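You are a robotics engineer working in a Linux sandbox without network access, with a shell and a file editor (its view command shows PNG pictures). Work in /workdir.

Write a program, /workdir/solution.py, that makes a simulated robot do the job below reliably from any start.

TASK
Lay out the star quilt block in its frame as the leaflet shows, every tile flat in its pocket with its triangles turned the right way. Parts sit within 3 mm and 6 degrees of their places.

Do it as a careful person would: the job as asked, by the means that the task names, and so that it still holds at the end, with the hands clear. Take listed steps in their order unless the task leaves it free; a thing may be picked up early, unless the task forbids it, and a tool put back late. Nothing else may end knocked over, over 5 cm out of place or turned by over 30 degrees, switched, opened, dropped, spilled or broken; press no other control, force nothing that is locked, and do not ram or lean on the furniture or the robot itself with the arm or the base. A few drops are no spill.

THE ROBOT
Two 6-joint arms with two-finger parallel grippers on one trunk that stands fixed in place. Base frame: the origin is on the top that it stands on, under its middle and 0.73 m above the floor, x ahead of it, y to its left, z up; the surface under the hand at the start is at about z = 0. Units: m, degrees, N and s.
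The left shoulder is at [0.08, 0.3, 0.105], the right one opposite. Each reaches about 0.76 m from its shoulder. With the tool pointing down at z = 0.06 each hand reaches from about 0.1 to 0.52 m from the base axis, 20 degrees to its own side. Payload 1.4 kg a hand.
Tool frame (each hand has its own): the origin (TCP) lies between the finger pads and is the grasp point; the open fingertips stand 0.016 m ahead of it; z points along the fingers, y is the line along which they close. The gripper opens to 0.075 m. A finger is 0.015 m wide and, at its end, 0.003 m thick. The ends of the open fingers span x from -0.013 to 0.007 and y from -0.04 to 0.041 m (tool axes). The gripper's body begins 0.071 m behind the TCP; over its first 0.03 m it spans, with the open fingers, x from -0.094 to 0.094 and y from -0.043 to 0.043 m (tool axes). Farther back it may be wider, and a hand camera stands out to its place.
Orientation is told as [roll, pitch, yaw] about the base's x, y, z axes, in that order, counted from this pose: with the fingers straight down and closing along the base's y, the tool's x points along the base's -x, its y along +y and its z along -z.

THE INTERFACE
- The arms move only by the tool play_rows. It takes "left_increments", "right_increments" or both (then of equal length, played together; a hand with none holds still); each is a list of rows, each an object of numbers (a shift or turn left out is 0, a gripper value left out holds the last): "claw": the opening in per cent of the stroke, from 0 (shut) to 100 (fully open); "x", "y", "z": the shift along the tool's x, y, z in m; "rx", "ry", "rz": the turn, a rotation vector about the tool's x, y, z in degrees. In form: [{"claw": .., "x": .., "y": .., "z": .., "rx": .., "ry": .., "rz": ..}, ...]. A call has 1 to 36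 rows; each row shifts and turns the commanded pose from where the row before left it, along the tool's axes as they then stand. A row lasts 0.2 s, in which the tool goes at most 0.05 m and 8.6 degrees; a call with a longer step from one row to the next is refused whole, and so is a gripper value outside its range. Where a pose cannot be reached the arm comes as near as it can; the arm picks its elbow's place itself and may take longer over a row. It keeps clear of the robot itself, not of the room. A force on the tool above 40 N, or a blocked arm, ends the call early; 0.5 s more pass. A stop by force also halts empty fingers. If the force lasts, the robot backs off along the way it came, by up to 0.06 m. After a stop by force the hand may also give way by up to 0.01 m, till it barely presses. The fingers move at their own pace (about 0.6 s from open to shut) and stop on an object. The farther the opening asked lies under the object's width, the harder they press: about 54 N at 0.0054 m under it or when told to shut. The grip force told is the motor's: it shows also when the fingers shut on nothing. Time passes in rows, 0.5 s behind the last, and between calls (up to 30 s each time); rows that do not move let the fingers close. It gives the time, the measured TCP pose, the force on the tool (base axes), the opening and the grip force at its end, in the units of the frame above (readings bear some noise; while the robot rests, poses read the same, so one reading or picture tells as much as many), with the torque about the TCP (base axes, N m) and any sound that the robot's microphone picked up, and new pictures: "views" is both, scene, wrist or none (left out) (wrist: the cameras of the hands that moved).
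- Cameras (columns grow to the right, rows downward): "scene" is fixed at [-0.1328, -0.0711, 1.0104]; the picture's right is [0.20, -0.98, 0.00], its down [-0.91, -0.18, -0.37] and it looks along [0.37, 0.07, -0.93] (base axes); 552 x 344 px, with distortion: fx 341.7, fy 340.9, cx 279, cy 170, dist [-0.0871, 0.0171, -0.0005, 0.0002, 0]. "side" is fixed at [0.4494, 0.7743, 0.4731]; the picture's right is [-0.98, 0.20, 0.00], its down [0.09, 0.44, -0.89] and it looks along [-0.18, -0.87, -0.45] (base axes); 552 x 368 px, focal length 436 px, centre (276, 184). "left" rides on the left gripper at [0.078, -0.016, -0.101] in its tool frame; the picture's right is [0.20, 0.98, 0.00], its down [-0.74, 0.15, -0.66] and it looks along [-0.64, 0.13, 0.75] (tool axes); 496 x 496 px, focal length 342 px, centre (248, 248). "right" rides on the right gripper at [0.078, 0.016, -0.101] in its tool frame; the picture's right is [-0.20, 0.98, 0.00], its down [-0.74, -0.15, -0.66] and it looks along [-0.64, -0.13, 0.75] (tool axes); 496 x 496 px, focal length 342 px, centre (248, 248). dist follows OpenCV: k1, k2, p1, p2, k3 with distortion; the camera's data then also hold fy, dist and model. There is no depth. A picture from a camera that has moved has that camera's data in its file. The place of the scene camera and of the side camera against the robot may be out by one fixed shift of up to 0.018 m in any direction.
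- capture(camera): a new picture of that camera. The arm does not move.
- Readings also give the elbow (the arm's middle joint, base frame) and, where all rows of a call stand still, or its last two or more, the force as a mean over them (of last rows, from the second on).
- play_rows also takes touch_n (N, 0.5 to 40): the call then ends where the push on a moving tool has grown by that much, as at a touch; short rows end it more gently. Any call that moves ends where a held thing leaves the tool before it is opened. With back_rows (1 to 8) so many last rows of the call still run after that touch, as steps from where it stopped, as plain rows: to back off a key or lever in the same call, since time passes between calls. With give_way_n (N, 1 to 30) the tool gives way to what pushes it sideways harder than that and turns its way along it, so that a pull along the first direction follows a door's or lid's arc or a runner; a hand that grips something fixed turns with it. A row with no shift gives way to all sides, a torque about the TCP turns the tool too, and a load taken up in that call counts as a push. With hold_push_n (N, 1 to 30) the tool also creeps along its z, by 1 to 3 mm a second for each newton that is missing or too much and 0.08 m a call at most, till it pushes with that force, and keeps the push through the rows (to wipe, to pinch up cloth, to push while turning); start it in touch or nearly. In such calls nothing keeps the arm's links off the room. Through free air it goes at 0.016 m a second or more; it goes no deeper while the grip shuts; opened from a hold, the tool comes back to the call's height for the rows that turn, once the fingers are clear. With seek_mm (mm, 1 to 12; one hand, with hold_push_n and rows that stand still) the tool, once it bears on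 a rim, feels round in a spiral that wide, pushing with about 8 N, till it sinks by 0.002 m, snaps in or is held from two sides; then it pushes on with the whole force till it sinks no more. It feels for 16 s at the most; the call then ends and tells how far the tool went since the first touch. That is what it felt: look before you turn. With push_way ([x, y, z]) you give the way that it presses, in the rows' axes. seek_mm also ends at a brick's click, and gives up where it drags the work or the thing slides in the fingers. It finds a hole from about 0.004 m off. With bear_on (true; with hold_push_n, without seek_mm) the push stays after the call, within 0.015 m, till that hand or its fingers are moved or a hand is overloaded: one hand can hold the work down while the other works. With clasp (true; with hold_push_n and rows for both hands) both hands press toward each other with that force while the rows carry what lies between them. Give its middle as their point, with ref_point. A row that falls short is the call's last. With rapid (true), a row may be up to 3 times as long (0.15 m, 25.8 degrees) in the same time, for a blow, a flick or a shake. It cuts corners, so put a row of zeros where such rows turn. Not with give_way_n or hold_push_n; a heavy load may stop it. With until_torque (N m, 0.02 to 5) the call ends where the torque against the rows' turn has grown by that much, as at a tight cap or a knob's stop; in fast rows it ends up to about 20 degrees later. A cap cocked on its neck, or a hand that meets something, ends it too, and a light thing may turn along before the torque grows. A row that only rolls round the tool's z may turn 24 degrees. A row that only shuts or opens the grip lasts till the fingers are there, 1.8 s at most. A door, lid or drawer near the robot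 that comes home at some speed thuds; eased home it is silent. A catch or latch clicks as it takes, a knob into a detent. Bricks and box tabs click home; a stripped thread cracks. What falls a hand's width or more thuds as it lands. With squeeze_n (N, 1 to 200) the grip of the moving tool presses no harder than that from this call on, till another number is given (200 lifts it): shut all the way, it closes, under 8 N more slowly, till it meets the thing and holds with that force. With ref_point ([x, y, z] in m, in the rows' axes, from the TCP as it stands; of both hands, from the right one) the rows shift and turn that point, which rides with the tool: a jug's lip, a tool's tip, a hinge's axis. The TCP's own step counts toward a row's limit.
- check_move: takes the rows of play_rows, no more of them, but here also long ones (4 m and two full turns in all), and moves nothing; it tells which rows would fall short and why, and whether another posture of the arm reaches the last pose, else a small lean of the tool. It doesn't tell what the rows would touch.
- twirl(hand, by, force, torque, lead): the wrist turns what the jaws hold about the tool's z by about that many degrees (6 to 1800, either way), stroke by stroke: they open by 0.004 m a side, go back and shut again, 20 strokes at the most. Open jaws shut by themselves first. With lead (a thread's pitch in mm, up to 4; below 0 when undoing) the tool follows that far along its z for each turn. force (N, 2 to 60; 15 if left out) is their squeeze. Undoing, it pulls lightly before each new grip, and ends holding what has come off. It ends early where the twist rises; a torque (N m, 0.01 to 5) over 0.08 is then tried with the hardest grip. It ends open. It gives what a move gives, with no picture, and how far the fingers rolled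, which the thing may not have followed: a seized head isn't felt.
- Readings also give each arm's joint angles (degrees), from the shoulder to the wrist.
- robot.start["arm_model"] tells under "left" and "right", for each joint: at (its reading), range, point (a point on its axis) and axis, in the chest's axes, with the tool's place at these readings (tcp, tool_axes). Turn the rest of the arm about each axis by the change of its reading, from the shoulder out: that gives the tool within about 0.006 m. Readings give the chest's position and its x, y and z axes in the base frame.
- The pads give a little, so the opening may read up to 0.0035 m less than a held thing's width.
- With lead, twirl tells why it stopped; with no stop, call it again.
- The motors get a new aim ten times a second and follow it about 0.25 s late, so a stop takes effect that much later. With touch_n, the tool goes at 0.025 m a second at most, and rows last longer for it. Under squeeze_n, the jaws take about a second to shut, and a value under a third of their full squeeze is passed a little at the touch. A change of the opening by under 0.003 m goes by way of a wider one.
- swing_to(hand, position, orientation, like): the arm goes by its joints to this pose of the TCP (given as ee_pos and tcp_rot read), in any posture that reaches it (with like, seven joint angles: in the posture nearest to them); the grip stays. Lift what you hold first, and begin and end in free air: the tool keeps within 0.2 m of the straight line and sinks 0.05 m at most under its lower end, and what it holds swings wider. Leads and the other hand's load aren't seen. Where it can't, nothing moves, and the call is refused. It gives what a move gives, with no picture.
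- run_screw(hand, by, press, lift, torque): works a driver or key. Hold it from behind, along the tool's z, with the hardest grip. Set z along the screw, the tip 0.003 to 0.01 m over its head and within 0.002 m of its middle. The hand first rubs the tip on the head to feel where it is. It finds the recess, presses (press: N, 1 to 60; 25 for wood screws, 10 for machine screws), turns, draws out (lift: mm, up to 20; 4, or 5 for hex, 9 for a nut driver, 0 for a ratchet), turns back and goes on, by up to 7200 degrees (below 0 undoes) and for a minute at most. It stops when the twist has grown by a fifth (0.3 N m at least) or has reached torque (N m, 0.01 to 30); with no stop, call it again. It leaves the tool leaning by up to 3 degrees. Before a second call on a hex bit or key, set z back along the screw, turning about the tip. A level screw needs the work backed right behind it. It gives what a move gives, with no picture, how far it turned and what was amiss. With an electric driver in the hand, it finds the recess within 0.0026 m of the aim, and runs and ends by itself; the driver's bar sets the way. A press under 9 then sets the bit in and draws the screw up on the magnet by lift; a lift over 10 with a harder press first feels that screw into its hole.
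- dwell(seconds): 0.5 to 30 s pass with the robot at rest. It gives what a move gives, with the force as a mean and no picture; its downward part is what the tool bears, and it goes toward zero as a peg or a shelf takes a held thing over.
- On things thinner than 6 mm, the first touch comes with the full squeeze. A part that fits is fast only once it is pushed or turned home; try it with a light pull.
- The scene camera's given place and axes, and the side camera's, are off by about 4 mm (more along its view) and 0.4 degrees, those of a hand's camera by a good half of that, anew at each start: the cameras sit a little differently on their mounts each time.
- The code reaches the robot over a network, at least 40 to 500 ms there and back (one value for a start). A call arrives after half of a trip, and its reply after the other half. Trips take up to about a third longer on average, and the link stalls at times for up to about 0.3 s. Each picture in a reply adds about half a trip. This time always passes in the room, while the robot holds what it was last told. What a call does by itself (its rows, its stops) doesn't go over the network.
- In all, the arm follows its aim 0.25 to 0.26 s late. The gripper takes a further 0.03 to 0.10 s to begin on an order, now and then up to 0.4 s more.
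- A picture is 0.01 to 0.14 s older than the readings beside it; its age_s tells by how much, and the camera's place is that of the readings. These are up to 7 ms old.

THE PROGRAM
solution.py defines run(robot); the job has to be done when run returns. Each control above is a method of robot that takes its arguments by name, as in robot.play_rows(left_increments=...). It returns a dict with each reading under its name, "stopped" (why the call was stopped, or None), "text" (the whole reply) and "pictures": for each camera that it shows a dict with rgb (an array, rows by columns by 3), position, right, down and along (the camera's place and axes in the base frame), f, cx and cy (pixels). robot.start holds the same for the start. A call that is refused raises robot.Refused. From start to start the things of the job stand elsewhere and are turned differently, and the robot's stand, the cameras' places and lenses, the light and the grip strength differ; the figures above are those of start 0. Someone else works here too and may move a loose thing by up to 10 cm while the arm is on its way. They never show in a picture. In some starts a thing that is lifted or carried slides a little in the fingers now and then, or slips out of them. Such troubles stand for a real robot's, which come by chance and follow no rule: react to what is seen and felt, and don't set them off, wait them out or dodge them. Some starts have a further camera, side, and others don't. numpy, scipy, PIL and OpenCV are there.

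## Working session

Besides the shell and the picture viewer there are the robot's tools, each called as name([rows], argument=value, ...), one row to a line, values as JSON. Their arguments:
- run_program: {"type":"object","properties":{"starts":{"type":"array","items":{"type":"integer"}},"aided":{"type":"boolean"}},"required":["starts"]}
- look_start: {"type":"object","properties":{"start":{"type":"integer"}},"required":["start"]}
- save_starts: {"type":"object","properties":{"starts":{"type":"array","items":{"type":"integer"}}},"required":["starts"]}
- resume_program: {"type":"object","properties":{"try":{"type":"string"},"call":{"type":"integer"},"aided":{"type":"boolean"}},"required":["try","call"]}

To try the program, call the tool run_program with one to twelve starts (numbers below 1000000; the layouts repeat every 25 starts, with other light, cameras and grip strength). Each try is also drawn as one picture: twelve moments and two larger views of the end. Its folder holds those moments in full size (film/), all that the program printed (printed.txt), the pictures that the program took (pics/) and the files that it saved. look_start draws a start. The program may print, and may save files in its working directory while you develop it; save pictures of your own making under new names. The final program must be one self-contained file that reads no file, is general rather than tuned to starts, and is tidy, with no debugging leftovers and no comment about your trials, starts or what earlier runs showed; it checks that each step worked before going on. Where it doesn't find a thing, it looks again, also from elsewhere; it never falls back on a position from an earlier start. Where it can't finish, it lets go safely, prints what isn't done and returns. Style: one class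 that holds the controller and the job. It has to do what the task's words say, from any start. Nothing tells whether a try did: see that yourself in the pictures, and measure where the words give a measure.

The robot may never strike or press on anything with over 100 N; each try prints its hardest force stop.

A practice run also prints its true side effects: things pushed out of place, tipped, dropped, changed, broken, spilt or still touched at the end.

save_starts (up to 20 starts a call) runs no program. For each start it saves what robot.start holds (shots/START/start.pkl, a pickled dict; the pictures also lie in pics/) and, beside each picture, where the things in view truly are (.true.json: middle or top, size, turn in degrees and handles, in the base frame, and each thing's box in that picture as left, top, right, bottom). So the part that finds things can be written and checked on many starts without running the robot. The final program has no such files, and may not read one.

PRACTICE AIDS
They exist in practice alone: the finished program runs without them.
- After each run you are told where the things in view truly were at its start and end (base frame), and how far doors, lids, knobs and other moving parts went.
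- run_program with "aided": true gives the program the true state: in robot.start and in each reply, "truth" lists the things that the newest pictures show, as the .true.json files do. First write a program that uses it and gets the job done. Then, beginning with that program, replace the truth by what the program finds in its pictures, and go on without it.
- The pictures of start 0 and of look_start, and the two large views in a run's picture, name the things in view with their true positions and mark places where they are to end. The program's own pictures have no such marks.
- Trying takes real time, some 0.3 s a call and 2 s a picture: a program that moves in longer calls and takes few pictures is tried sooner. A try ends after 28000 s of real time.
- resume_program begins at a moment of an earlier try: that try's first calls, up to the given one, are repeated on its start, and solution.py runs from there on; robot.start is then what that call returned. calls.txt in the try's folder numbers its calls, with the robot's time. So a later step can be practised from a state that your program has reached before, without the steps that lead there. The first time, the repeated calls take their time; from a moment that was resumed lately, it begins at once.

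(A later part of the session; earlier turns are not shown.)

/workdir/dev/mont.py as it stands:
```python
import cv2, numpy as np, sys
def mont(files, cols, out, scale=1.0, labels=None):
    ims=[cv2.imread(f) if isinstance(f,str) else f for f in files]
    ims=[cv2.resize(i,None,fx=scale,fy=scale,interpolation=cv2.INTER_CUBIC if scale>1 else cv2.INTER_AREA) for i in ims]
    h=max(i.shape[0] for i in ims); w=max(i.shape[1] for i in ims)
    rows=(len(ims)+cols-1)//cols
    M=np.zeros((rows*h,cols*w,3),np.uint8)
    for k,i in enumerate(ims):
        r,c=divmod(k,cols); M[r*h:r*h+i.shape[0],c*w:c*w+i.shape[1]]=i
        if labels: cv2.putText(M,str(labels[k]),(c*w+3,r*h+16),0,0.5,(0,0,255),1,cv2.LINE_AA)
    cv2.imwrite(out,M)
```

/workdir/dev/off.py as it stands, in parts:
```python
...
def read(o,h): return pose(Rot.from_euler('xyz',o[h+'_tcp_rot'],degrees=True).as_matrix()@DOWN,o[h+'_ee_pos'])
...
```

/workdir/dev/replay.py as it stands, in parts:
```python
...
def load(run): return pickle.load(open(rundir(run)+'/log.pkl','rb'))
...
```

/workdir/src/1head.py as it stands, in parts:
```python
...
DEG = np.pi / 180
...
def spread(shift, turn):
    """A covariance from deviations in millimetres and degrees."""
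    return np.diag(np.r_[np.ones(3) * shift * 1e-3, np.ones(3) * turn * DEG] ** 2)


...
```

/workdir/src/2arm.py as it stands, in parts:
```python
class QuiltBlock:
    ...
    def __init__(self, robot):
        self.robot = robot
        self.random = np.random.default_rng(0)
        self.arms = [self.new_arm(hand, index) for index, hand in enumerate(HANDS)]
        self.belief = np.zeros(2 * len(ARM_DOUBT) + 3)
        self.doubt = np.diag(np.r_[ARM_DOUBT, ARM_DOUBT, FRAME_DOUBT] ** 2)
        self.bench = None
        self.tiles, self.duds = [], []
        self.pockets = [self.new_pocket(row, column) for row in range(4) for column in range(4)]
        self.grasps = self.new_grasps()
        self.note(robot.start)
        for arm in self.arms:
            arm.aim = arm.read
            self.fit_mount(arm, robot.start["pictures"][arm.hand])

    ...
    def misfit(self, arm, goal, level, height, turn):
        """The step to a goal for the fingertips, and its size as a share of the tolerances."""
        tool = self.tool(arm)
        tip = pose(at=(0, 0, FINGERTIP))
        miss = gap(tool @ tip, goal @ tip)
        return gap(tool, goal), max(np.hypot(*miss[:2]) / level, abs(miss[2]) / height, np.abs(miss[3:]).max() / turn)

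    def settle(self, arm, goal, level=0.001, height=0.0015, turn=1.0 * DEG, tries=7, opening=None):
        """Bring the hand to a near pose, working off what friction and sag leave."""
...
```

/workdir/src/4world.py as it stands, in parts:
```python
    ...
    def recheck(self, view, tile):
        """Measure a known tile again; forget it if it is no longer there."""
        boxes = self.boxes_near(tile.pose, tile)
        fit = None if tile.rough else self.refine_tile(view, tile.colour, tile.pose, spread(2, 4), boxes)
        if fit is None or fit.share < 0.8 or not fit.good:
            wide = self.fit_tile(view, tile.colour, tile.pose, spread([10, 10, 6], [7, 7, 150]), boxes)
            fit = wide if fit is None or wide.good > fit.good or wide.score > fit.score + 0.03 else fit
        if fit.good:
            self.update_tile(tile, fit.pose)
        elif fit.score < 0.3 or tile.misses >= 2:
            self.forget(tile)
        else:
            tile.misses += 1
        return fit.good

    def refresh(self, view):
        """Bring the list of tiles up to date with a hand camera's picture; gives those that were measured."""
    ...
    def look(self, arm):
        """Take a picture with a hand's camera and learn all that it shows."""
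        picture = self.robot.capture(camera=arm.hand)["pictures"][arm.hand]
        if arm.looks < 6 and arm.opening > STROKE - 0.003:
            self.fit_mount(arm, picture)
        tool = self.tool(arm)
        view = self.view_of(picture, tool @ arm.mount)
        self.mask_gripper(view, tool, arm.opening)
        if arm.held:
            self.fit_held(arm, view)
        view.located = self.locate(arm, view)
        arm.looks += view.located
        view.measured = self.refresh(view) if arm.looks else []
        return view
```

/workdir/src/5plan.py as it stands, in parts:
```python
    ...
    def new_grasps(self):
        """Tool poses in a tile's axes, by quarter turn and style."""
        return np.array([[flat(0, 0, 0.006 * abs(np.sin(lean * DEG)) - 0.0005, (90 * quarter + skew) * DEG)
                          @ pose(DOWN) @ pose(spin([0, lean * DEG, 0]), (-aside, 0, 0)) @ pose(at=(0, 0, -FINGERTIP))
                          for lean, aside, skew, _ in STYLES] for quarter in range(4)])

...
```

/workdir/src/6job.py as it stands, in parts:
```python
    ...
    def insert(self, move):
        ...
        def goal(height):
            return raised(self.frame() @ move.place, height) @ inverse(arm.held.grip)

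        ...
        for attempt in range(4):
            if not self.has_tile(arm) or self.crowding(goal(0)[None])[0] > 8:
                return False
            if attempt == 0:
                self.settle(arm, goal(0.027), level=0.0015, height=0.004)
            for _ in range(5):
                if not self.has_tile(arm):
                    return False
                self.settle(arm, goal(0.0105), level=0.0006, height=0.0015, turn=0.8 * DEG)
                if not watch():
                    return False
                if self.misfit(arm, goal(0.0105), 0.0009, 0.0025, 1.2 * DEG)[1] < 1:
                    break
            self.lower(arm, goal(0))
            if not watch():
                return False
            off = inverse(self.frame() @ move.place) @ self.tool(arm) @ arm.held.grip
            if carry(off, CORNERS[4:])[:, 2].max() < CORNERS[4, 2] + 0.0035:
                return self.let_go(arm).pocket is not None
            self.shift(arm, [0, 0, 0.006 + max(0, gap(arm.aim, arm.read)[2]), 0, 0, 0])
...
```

```bash
cd /workdir; cat dev/build.sh dev/tail.py dev/replay.py dev/lib.py; ls runs
```

```text
#!/bin/bash
cd /workdir; cat src/[1-6]*.py > solution.py
if [ "$1" = dev ]; then cat dev/tail.py >> solution.py; [ -n "$2" ] && echo "Dev.LIMIT = $2" >> solution.py; fi
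python -m py_compile solution.py && wc -l solution.py


# ---- dev tail
import pickle, time, traceback
LOG = []
NOTES = []
def say(*a):
    NOTES.append('%d ' % len(LOG) + ' '.join(str(x) for x in a))
def mm(v): return np.round(np.asarray(v) * 1000, 1)
def twist(v): return np.round(np.asarray(v) * np.r_[[1000] * 3, [1 / DEG] * 3], 1)
def brief(T): return '(%.1f %.1f %.1f y%.1f t%.1f)' % (*(T[:3, 3] * 1000), yaw_of(T) / DEG, tilt_of(T) / DEG)

class Logged:
    def __init__(s, robot):
        s.r = robot; s.start = robot.start; s.Refused = robot.Refused; LOG.append(('start', {}, robot.start))
    def __getattr__(s, name):
        def call(**k):
            o = getattr(s.r, name)(**k)
            c = dict(o); c['pictures'] = {n: dict(p, rgb=cv2.imencode('.png', p['rgb'])[1]) for n, p in o.get('pictures', {}).items()}
            LOG.append((name, k, c))
            if o.get('stopped'): say('STOPPED', o['stopped'])
            if name == 'play_rows' and 'out of reach' in o['text']: say('SHORT', [l for l in o['text'].split('\n') if 'out of reach' in l])
            return o
        return call

class Dev(QuiltBlock):
    LIMIT = 10 ** 9
    def choose(s, colour):
        t = time.process_time(); m = super().choose(colour)
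        if m: say('PLAN', colour, m.arm.hand, brief(m.tile.pose), 'rough' * m.tile.rough, 'grasp', m.grasp[0], STYLES[m.grasp[1]][:3], '->', (m.pocket.row, m.pocket.column) if m.pocket else brief(m.place), 'cpu %.1f' % (time.process_time() - t))
        else: say('PLAN', colour, None, len(s.loose(colour)))
        return m
    def carry_out(s, m):
        s.count = getattr(s, 'count', 0) + 1
        if s.count > s.LIMIT: raise s.robot.Refused('limit')
        super().carry_out(m)
    def match_frame(s, view, cov, pivot):
        f = super().match_frame(view, cov, pivot); s.ff = f; return f
    def look(s, arm):
        t = time.process_time(); v = super().look(arm); f = s.ff
        say('  look', arm.hand, 'loc' if v.located else 'NOLOC', 'sup %.0f/%.2f strain %.0f' % (f.support, f.share, f.strain), twist(f.step), 'meas', len(v.measured), 'tiles', len(s.tiles),
            ('held %s %s' % (arm.held.sure, brief(inverse(s.frame()) @ s.tool(arm) @ arm.held.grip))) if arm.held else '', 'cpu %.1f' % (time.process_time() - t))
        return v
    def settle(s, arm, goal, **k):
        n = len(LOG); r = super().settle(arm, goal, **k); say('    settle', r, len(LOG) - n, twist(gap(s.tool(arm), goal))); return r
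    def lower(s, arm, goal):
        n = len(LOG); super().lower(arm, goal); say('    lower', len(LOG) - n, twist(gap(s.tool(arm), goal)), 'press', mm(gap(arm.aim, arm.read)[:3]), LOG[-1][2].get(arm.hand + '_ft_force'))
    def pick(s, m):
        r = super().pick(m); say(' pick', r, 'width', m.arm.opening); return r
    def insert(s, m):
        r = super().insert(m); say(' insert', r); return r
    def let_go(s, arm):
        t = super().let_go(arm); say(' let go', brief(inverse(s.frame()) @ t.pose), 'seated' if t.pocket else 'loose', 'known' if s.knows(t) else 'UNKNOWN'); return t
    def take_bearings(s):
        r = super().take_bearings(); say('FRAME', brief(s.bench), 'fix', mm(s.scene_fix[:3, 3]), [len(s.loose(c)) for c in COLOURS]); return r

def run(robot):
    try:
        Dev(Logged(robot)).run()
    except Exception:
        say(traceback.format_exc()); print(traceback.format_exc()[-700:])
    finally:
        pickle.dump(LOG, open('log.pkl', 'wb')); open('notes.txt', 'w').write('\n'.join(NOTES) + '\n')
"""replay(run, hook): replays the run's own solution.py on its log. hook(job, arm, view, index, reply) after each look."""
import sys,glob,pickle,numpy as np,cv2; sys.path.insert(0,'/workdir/dev')
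from mont import mont
np.set_printoptions(suppress=True,linewidth=170,precision=2)
def rundir(run): return sorted(glob.glob(f'/workdir/runs/{run}*'))[-1]
def load(run): return pickle.load(open(rundir(run)+'/log.pkl','rb'))
def unpack(o): return dict(o,pictures={n:dict(p,rgb=cv2.imdecode(p['rgb'],1) if p['rgb'].ndim<3 else p['rgb']) for n,p in o.get('pictures',{}).items()})
class Done(BaseException): pass
class Fake:
    class Refused(Exception): pass
    def __init__(s,L,stop): s.L=L; s.i=0; s.start=L[0][2]; s.stop=stop
    def __getattr__(s,name):
        def call(**k):
            if s.i+1>=min(len(s.L),s.stop+1): raise Done()
            s.i+=1; assert s.L[s.i][0]==name,(s.i,name,s.L[s.i][0]); return unpack(s.L[s.i][2])
        return call
def replay(run,hook=None,stop=10**9,patch=None):
    G={}; exec(open(rundir(run)+'/solution.py').read(),G); L=load(run); r=Fake(L,stop)
    class H(G['Dev']):
        def look(s,arm):
            v=super().look(arm)
            if hook: hook(s,arm,v,r.i,L[r.i][2],G)
            return v
    if patch: patch(H,G)
    j=H(G['Logged'](r))
    try: j.run()
    except Done: pass
    return j,G
def draw(j,G,v,arm=None):
    im=np.ascontiguousarray(v.rgb[...,::-1].astype(np.uint8))
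    def box(T,col):
        P=G['carry'](T,G['CORNERS'])
        if ((P-v.eye[:3,3])@v.eye[:3,2]).min()<0.02: return
        uv=j.project(v,P)
        for a,b in G['EDGES'][[0,1,2,3,4,9],:2]: cv2.line(im,tuple((uv[a]*16-8).round().astype(int)),tuple((uv[b]*16-8).round().astype(int)),col,1,cv2.LINE_AA,4)
    for t in j.tiles: box(t.pose,(255,0,255) if t.rough else (0,255,0) if t.pocket else (0,0,255))
    if arm and arm.held: box(j.tool(arm)@arm.held.grip,(255,255,0))
    mk=j.frame_marks(v,j.frame())
    for u in j.project(v,G['carry'](j.frame(),mk[:,:3])): cv2.circle(im,tuple((u*16-8).round().astype(int)),12,(255,0,0),-1,cv2.LINE_AA,4)
    return im
def show(run,calls,cols=3,scale=1.0):
    ims=[];lab=[]
    def hook(j,arm,v,i,o,G):
        if i+1 in calls: ims.append(draw(j,G,v,arm)); lab.append(i+1)
    j,G=replay(run,hook,max(calls)); mont(ims,cols,'/workdir/view/a.png',scale,lab); return j,G
if __name__=='__main__': show(sys.argv[1],[int(a) for a in sys.argv[2:]])
import sys,glob; sys.path.insert(0,'/workdir/dev')
from common import *
from mont import mont
exec(''.join(open(f).read() for f in sorted(glob.glob('/workdir/src/[1-6]*.py'))))
exec(open('/workdir/dev/tail.py').read())
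np.set_printoptions(suppress=True,linewidth=170,precision=2)
FY=pickle.load(open('/workdir/dev/fy.pkl','rb'))
def tpose(t): return flat(*t['centre'],np.radians(t['yaw']+180))
def offline(st): return QuiltBlock(Record(start=st))
003_start13
004_start13
005_start0
005_start1
005_start15
005_start2
005_start23
005_start3
006_start13
007_start13
008_start13
```

```bash
cd /workdir; cat runs/008_start13/notes.txt; ls runs/008_start13; cat dev/common.py; cat runs/008_start13/printed.txt | head -60
```

```text
9   look right loc sup 231/0.98 strain 0 [ 1.6  0.3  0.6  0.5  0.7 -1. ] meas 0 tiles 2  cpu 0.4
12   look right loc sup 239/0.96 strain 6 [ 0.3  1.4  0.1 -0.  -0.1  0.5] meas 1 tiles 4  cpu 0.2
15   look right loc sup 236/0.96 strain 10 [-2.2  1.  -0.3  0.  -0.1  0.4] meas 1 tiles 5  cpu 0.1
20   look left loc sup 216/0.94 strain 3 [-4.  -8.2  2.  -0.6 -2.8  0.1] meas 0 tiles 6  cpu 0.4
23   look left loc sup 234/0.96 strain 3 [-0.8 -1.  -0.1 -0.2  0.  -0.3] meas 1 tiles 6  cpu 0.1
26   look left loc sup 248/0.98 strain 3 [ 1.4  1.   1.  -0.  -0.   0.1] meas 0 tiles 6  cpu 0.1
26 FRAME (303.9 1.2 0.0 y0.2 t0.0) fix [ 3.4  2.8 -0. ] [5, 7, 4]
26 PLAN blue left (371.7 135.8 19.0 y0.0 t0.0) rough grasp 3 (0, 0, 0) -> (2, 1) cpu 0.1
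29   look left loc sup 145/0.94 strain 6 [-2.1  3.1 -2.2  0.3  0.3 -0.1] meas 1 tiles 15  cpu 0.2
29  pick False width 0.075
29 PLAN blue left (169.2 -118.0 19.0 y0.0 t0.0) rough grasp 2 (0, 0, 0) -> (2, 2) cpu 0.1
32   look left NOLOC sup 6/1.00 strain 1 [ 0.4 -2.3  2.2 -0.5 -0.1 -0. ] meas 1 tiles 15  cpu 0.1
32  pick False width 0.075
32 PLAN blue left (142.8 -122.8 18.8 y-174.6 t4.2)  grasp 0 (0, 0, 0) -> (1, 1) cpu 0.1
35   look left NOLOC sup 0/0.00 strain 0 [-0.  0.  0. -0. -0.  0.] meas 2 tiles 15  cpu 0.1
37     settle True 2 [0.7 0.9 0.5 0.2 0.1 0.1]
38   look left NOLOC sup 0/0.00 strain 0 [-0. -0.  0. -0. -0.  0.] meas 1 tiles 15  cpu 0.1
41     settle True 3 [-0.7 -0.2 -0.9 -0.1 -0.1 -0.2]
42   look left NOLOC sup 0/0.00 strain 0 [ 0. -0.  0.  0.  0. -0.] meas 1 tiles 15  cpu 0.1
43     settle True 1 [-0.1 -0.3  0.3  0.3 -0.1 -0.2]
46  pick True width 0.043
49   look left loc sup 161/0.92 strain 1 [ 0.1 -0.5  0.4 -0.   0.  -0. ] meas 0 tiles 14 held True (21.9 25.5 68.0 y-90.6 t0.7) cpu 0.1
51     settle True 2 [-0.3 -0.3 -2.2  0.   0.1 -0. ]
53     settle True 2 [ 0.  -0.5 -1.   0.1  0.2 -0.1]
54   look left loc sup 151/0.93 strain 2 [-0.3  0.2  0.7  0.  -0.1 -0.1] meas 0 tiles 14 held True (26.7 27.4 41.4 y-89.2 t1.1) cpu 0.1
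61     settle False 7 [-1.1  0.1 -1.6  0.1  0.2  0.1]
62   look left loc sup 155/0.93 strain 0 [-0.4  0.2 -0.5  0.1  0.  -0.1] meas 0 tiles 14 held True (27.9 25.9 41.6 y-90.0 t0.4) cpu 0.1
69     settle True 7 [-0.2 -0.3  0.4 -0.1 -0.1 -0. ]
70   look left loc sup 153/0.93 strain 1 [-0.  -0.2 -0.  -0.  -0.1  0. ] meas 0 tiles 14 held True (26.5 26.7 39.0 y-89.7 t0.4) cpu 0.1
73     lower 3 [-0.4 -0.5 -1.7  0.1  0.6 -0.4] press [0.4 0.  9.1] [-1.3, 1.6, 3.9]
74   look left loc sup 146/0.94 strain 4 [ 0.3 -0.1 -0.5 -0.1  0.   0.1] meas 0 tiles 14 held True (26.6 27.2 31.5 y-89.4 t0.9) cpu 0.1
78   look left loc sup 188/0.94 strain 1 [-0.6  0.9  0.3  0.2  0.1  0.1] meas 1 tiles 15  cpu 0.1
78  let go (25.8 27.1 29.0 y-89.8 t0.0) seated known
78  insert True
78 PLAN blue left (378.9 171.0 20.8 y90.0 t0.0)  grasp 0 (0, 0, 0) -> (2, 1) cpu 0.1
calls.txt
film
film.png
log.pkl
notes.txt
pics
printed.txt
solution.py
import json,glob,pickle,numpy as np,cv2
from scipy.spatial.transform import Rotation as Rot
def start(s): return pickle.load(open(f'/workdir/shots/{s}/start.pkl','rb'))
def truth(s):
    th={}
    for f in sorted(glob.glob(f'/workdir/shots/{s}/pics/*.true.json')):
        for t in json.load(open(f))['things']: th[(t['name'],tuple(t['centre']))]=t
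    return list(th.values())
def proj(pic,P):
    R=np.array([pic['right'],pic['down'],pic['along']]); c=(P-pic['position'])@R.T
    x=c[...,0]/c[...,2];y=c[...,1]/c[...,2]
    if 'dist' in pic:
        k1,k2,p1,p2,k3=pic['dist']; r=x*x+y*y; g=1+r*(k1+r*(k2+r*k3))
        x,y=x*g+2*p1*x*y+p2*(r+2*x*x),y*g+p1*(r+2*y*y)+2*p2*x*y
    return np.stack([pic['f']*x+pic['cx'],pic.get('fy',pic['f'])*y+pic['cy']],-1)
def ortho(pic,z,x0,x1,y0,y1,res):
    X,Y=np.meshgrid(np.arange(x1,x0,-res),np.arange(y1,y0,-res),indexing='ij')
    uv=proj(pic,np.stack([X,Y,np.full_like(X,z)],-1)).astype(np.float32)-0.5
    return cv2.remap(pic['rgb'][...,::-1].copy(),uv[...,0],uv[...,1],cv2.INTER_CUBIC)
The robot refused a call: limit
Not done: the blue tile in row 2, column 3.
Not done: the blue tile in row 3, column 2.
Not done: the blue tile in row 3, column 3.
Not done: the gold tile in row 1, column 2.
Not done: the gold tile in row 1, column 3.
Not done: the gold tile in row 2, column 1.
Not done: the gold tile in row 2, column 4.
Not done: the gold tile in row 3, column 1.
Not done: the gold tile in row 3, column 4.
Not done: the gold tile in row 4, column 2.
Not done: the gold tile in row 4, column 3.
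Not done: the green tile in row 1, column 1.
Not done: the green tile in row 1, column 4.
Not done: the green tile in row 4, column 1.
Not done: the green tile in row 4, column 4.
```

View /workdir/start0/pics/000_scene.png

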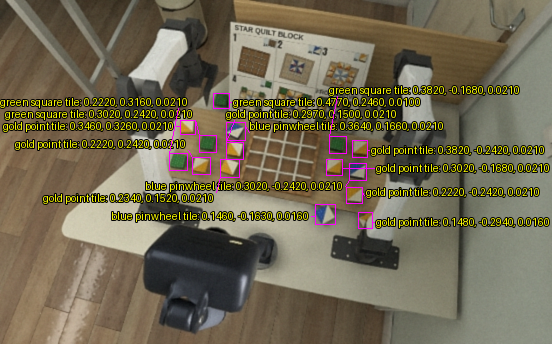

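```bash
cd /workdir/dev; cat > t20.py <<'E'
from replay import *
from scipy.spatial.transform import Rotation as R
L=load('008')
prev=None
for i in range(35,79):
    n,k,o=L[i]
    p=np.array(o['left_ee_pos'])*1000 if 'left_ee_pos' in o else None
    if n=='play_rows':
        rows=k['left_increments']; s=np.sum([[r.get(c,0) for c in 'xyz'] for r in rows],0)*1000
        T=R.from_euler('xyz',o['left_tcp_rot'],degrees=True).as_matrix()@np.diag([-1,1,-1])
        print(i+1,len(rows),'cmd',T@s,'got',p-prev,'q',np.array(o['left_joint angles'])[[0,1,3,4,5,6]],'F',o['left_ft_force'],o['clock'])
    else: print(i+1,n,None if p is None else p-prev, o.get('clock'))
    if p is not None: prev=p
E
python t20.py
```

```text
Traceback (most recent call last):
  File "/workdir/dev/t20.py", line 11, in <module>
    print(i+1,len(rows),'cmd',T@s,'got',p-prev,'q',np.array(o['left_joint angles'])[[0,1,3,4,5,6]],'F',o['left_ft_force'],o['clock'])
                                        ~^~~~~
TypeError: unsupported operand type(s) for -: 'float' and 'NoneType'
```

```bash
cd /workdir/dev; sed -i 's/^prev=None/prev=np.zeros(3)/' t20.py; python t20.py
```

```text
36 4 cmd [ -1.4   -1.34 -36.01] got [ 135.7 -130.9   56.2] q [ 86.8  35.6  74.   67.7  92.6 -88.5] F [-0.7, -3.7, 1.6] 46.9
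37 1 cmd [-0.28  0.99 -1.54] got [-1.   0.6 -2.7] q [ 86.7  36.1  73.7  68.3  92.1 -88.9] F [-0.5, -4.9, 0.6] 47.7
38 capture None None
39 1 cmd [-2.34  0.   -2.08] got [-2.5  0.1 -1.6] q [ 87.   36.4  73.4  68.4  91.9 -88.3] F [1.0, -4.6, 1.6] 48.8
40 1 cmd [-2.11 -0.23 -0.99] got [-0.3  0.1 -0.4] q [ 87.1  36.5  73.4  68.4  92.  -88.1] F [-0.2, 1.1, -0.5] 49.7
41 1 cmd [-1.78 -0.29 -0.68] got [-1.9 -0.5 -0.1] q [ 87.3  36.5  73.4  68.3  92.  -87.8] F [0.2, 1.3, 0.5] 50.5
42 capture None None
43 3 cmd [ -0.84   0.15 -20.  ] got [ -0.7   0.6 -20.4] q [ 87.4  36.7  77.9  63.4  92.  -88. ] F [-0.1, 0.0, 1.3] 52.0
44 1 cmd [0. 0. 0.] got [ 0.   0.2 -0.3] q [ 87.4  36.7  77.9  63.4  92.  -87.9] F [0.4, 0.4, 1.2] 53.0
45 3 cmd [-0.   -0.01 12.  ] got [0.1 0.6 7.7] q [ 87.4  36.7  76.1  65.6  92.  -88. ] F [-0.5, 1.4, -0.4] 54.2
46 4 cmd [ 0.03 -0.63 49.68] got [-0.6  0.3 45.9] q [ 87.5  36.5  66.   76.6  92.  -88. ] F [0.7, 1.8, -2.3] 55.6
47 check_move None None
48 14 cmd [ 23.27 242.96  -6.32] got [194.7 147.4  -0.2] q [ 51.8  32.3  72.4  74.   92.  -38.4] F [1.0, -0.1, 0.4] 59.2
49 capture None None
50 1 cmd [ 2.98  0.65 -8.4 ] got [ 4.1  0.7 -5.8] q [ 51.3  32.3  73.7  72.2  92.  -38.4] F [-0.7, 0.8, -0.5] 60.3
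51 1 cmd [ 0.17  0.14 -4.32] got [ 0.7  0.5 -4. ] q [ 51.1  32.3  74.6  71.1  92.  -38.5] F [0.9, -0.9, 0.6] 61.1
52 2 cmd [ -0.3   -0.38 -18.66] got [  0.1  -1.1 -15. ] q [ 51.2  32.3  77.8  67.4  92.  -38.3] F [-0.3, -1.0, 0.6] 62.1
53 1 cmd [-0.67  0.15 -2.58] got [-1.1  0.6 -3.3] q [ 51.2  32.6  78.3  67.1  91.9 -38.3] F [-2.7, 3.0, 0.1] 62.9
54 capture None None
55 1 cmd [-0.21 -0.82 -1.32] got [-0.8 -0.8 -2. ] q [ 51.4  32.9  78.2  67.2  91.6 -38.8] F [-5.2, 5.4, -0.9] 64.0
56 1 cmd [-0.26 -0.75  0.18] got [ 1.  -0.6 -1.5] q [ 51.1  33.7  77.4  67.8  91.2 -39.1] F [-6.8, 6.5, -2.1] 64.8
57 1 cmd [0.03 0.6  1.16] got [ 0.4 -0.3  0.1] q [ 51.1  33.7  77.4  67.7  91.2 -39.2] F [1.1, -1.6, 0.5] 65.6
58 1 cmd [-0.11  0.61  1.07] got [0.4 1.1 0. ] q [ 51.   33.7  77.3  67.8  91.2 -39.3] F [0.4, -1.3, 0.3] 66.5
59 1 cmd [-0.52  0.03  1.1 ] got [-1.1  1.7 -0.1] q [ 51.   33.2  78.1  67.5  91.2 -39.4] F [3.1, -4.5, 0.7] 67.3
60 1 cmd [ 0.38 -1.25  1.36] got [ 0.1 -0.5  1.1] q [ 51.   33.3  77.7  67.8  91.2 -39.3] F [-1.5, 1.6, -0.9] 68.1
61 1 cmd [ 0.14 -0.77  0.37] got [ 0.8 -1.7  2.2] q [ 51.1  33.3  77.1  68.1  91.2 -39.3] F [-2.0, 2.7, -0.9] 68.9
62 capture None None
63 1 cmd [-1.12  0.24 -1.44] got [-1.4 -1.2  0.3] q [ 51.2  33.2  77.1  68.1  90.8 -39.4] F [4.2, -5.8, 0.6] 70.2
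64 1 cmd [-0.43  0.74 -1.3 ] got [-0.9  2.7 -3.1] q [ 51.   33.3  77.8  68.   90.8 -39.5] F [-5.0, 5.3, -2.5] 71.0
65 1 cmd [ 1.03 -0.52  0.31] got [ 1.  -1.1  1.3] q [ 51.   33.4  77.4  68.   90.7 -39.5] F [-1.1, 2.4, -0.7] 71.8
66 1 cmd [ 0.38  0.14 -0.47] got [ 0.1 -0.2  0. ] q [ 51.   33.3  77.4  67.9  90.7 -39.5] F [-2.0, 0.3, -0.5] 72.7
67 1 cmd [ 0.33  0.24 -0.09] got [1.8 0.  0. ] q [ 50.9  33.5  77.1  67.9  91.2 -39.1] F [1.9, -3.7, 0.1] 73.5
68 1 cmd [-0.93  0.32 -0.4 ] got [-1.4 -0.3 -0.7] q [ 51.2  33.5  77.4  67.8  91.2 -39. ] F [1.6, -0.9, 0.4] 74.4
69 1 cmd [-0.99 -0.25 -0.04] got [-0.8  0.4 -0.3] q [ 51.1  33.5  77.3  68.1  90.9 -39.4] F [-0.7, 1.0, -0.1] 75.2
70 capture None None
71 4 cmd [ -0.08  -0.23 -11.  ] got [ 0.5  0.  -7.3] q [ 51.1  33.6  78.9  66.2  91.  -39.4] F [4.2, -4.5, 1.5] 76.9
72 2 cmd [-0.19 -0.26 -3.85] got [ 0.   0.  -0.6] q [ 51.1  33.3  79.5  65.6  91.  -39.4] F [0.0, -0.5, 3.1] 77.9
73 1 cmd [-0.17 -0.29 -2.7 ] got [ 0.   0.  -0.5] q [ 51.1  33.4  79.5  65.6  91.  -39.4] F [-1.3, 1.6, 3.9] 78.7
74 capture None None
75 1 cmd [0. 0. 0.] got [-2.2  0.2  1.2] q [ 51.3  33.2  79.4  66.   91.  -38.9] F [0.6, -0.1, 1.0] 80.4
76 4 cmd [-0.02  0.05 16.  ] got [ 1.  -0.2  5.3] q [ 51.2  33.2  78.3  67.1  91.  -39.3] F [-0.9, 0.3, -1.5] 81.8
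77 3 cmd [ 0.08 -0.08 35.69] got [-0.2 -1.6 34.9] q [ 51.4  33.3  70.2  75.5  91.  -39.2] F [-2.9, 4.4, -2.9] 83.0
78 capture None None
79 check_move None None
```

```bash
cd /workdir; python - <<'E'
import re
def sub(f,a,b):
    s=open(f).read(); assert s.count(a)==1,(f,a,s.count(a)); open(f,'w').write(s.replace(a,b))
sub('src/2arm.py',"        self.bench = None\n","        self.bench = self.scene_fix = None\n")
sub('src/4world.py',"self.refresh(view) if arm.looks else []","self.refresh(view) if arm.looks and self.scene_fix is not None else []")
sub('src/5plan.py',"0.006 * abs(np.sin(lean * DEG)) - 0.0005","0.006 * abs(np.sin(lean * DEG)) + 0.001")
sub('src/6job.py',"self.settle(arm, goal(0.0105), level=0.0006, height=0.0015, turn=0.8 * DEG)","self.settle(arm, goal(0.011), level=0.0008, height=0.0025, turn=0.8 * DEG, tries=5)")
sub('src/6job.py',"self.misfit(arm, goal(0.0105), 0.0009, 0.0025, 1.2 * DEG)","self.misfit(arm, goal(0.011), 0.0011, 0.003, 1.2 * DEG)")
sub('src/4world.py',"tile.pose, spread(2, 4), boxes)","tile.pose, spread([2, 2, 3], 4), boxes)")
E
cat > dev/sub.py <<'E'
def sub(f,a,b):
    f='/workdir/src/'+f; s=open(f).read(); assert s.count(a)==1,(f,a,s.count(a)); open(f,'w').write(s.replace(a,b))
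E
dev/build.sh dev
```

```text
1388 solution.py
```

run_program(starts=[13], aided=true)

```text
start 13: the program ran to its end; ended at 1489 s after 1537 calls; force stops 0; side effects: none; picture: runs/009_start13/film.png
truly, at the start (base frame, m): blue pinwheel tile middle [0.137, -0.119, 0.01], turned 5.0 degrees; blue pinwheel tile middle [0.267, -0.245, 0.021], turned 138.0 degrees; blue pinwheel tile middle [0.305, -0.327, 0.021], turned -149.0 degrees; blue pinwheel tile middle [0.382, 0.168, 0.021], turned -91.0 degrees; gold point tile middle [0.222, 0.242, 0.021], turned 0.0 degrees; gold point tile middle [0.394, -0.259, 0.021], turned -18.0 degrees; gold point tile middle [0.198, 0.165, 0.021], turned 33.0 degrees; gold point tile middle [0.287, -0.17, 0.021], turned -143.0 degrees; gold point tile middle [0.155, -0.385, 0.01], turned -171.0 degrees; gold point tile middle [0.153, -0.208, 0.017], turned -35.0 degrees; gold point tile middle [0.349, 0.315, 0.021], turned 69.0 degrees; gold point tile middle [0.302, 0.168, 0.021], turned -89.0 degrees; green square tile middle [0.393, 0.231, 0.021], turned 91.0 degrees; green square tile middle [0.382, -0.168, 0.021], turned 177.0 degrees; green square tile middle [0.302, 0.242, 0.021], turned -178.0 degrees; green square tile middle [0.24, 0.332, 0.021], turned 65.0 degrees
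truly, at the end (base frame, m): blue pinwheel tile middle [0.276, 0.025, 0.029], turned -180.0 degrees; blue pinwheel tile middle [0.275, -0.026, 0.029], turned -90.0 degrees; blue pinwheel tile middle [0.328, -0.026, 0.029], turned 0.0 degrees; blue pinwheel tile middle [0.329, 0.027, 0.029], turned 91.0 degrees; gold point tile middle [0.276, 0.079, 0.029], turned -1.0 degrees; gold point tile middle [0.38, 0.026, 0.029], turned -90.0 degrees; gold point tile middle [0.223, -0.026, 0.029], turned 90.0 degrees; gold point tile middle [0.275, -0.08, 0.029], turned -90.0 degrees; gold point tile middle [0.381, -0.026, 0.029], turned 0.0 degrees; gold point tile middle [0.329, -0.078, 0.029], turned 180.0 degrees; gold point tile middle [0.328, 0.079, 0.029], turned 90.0 degrees; gold point tile middle [0.224, 0.025, 0.029], turned 180.0 degrees; green square tile middle [0.381, 0.078, 0.029], turned -90.0 degrees; green square tile middle [0.38, -0.079, 0.029], turned -90.0 degrees; green square tile middle [0.223, 0.079, 0.029], turned -90.0 degrees; green square tile middle [0.223, -0.08, 0.029], turned 0.0 degrees
The star block is laid out.
```

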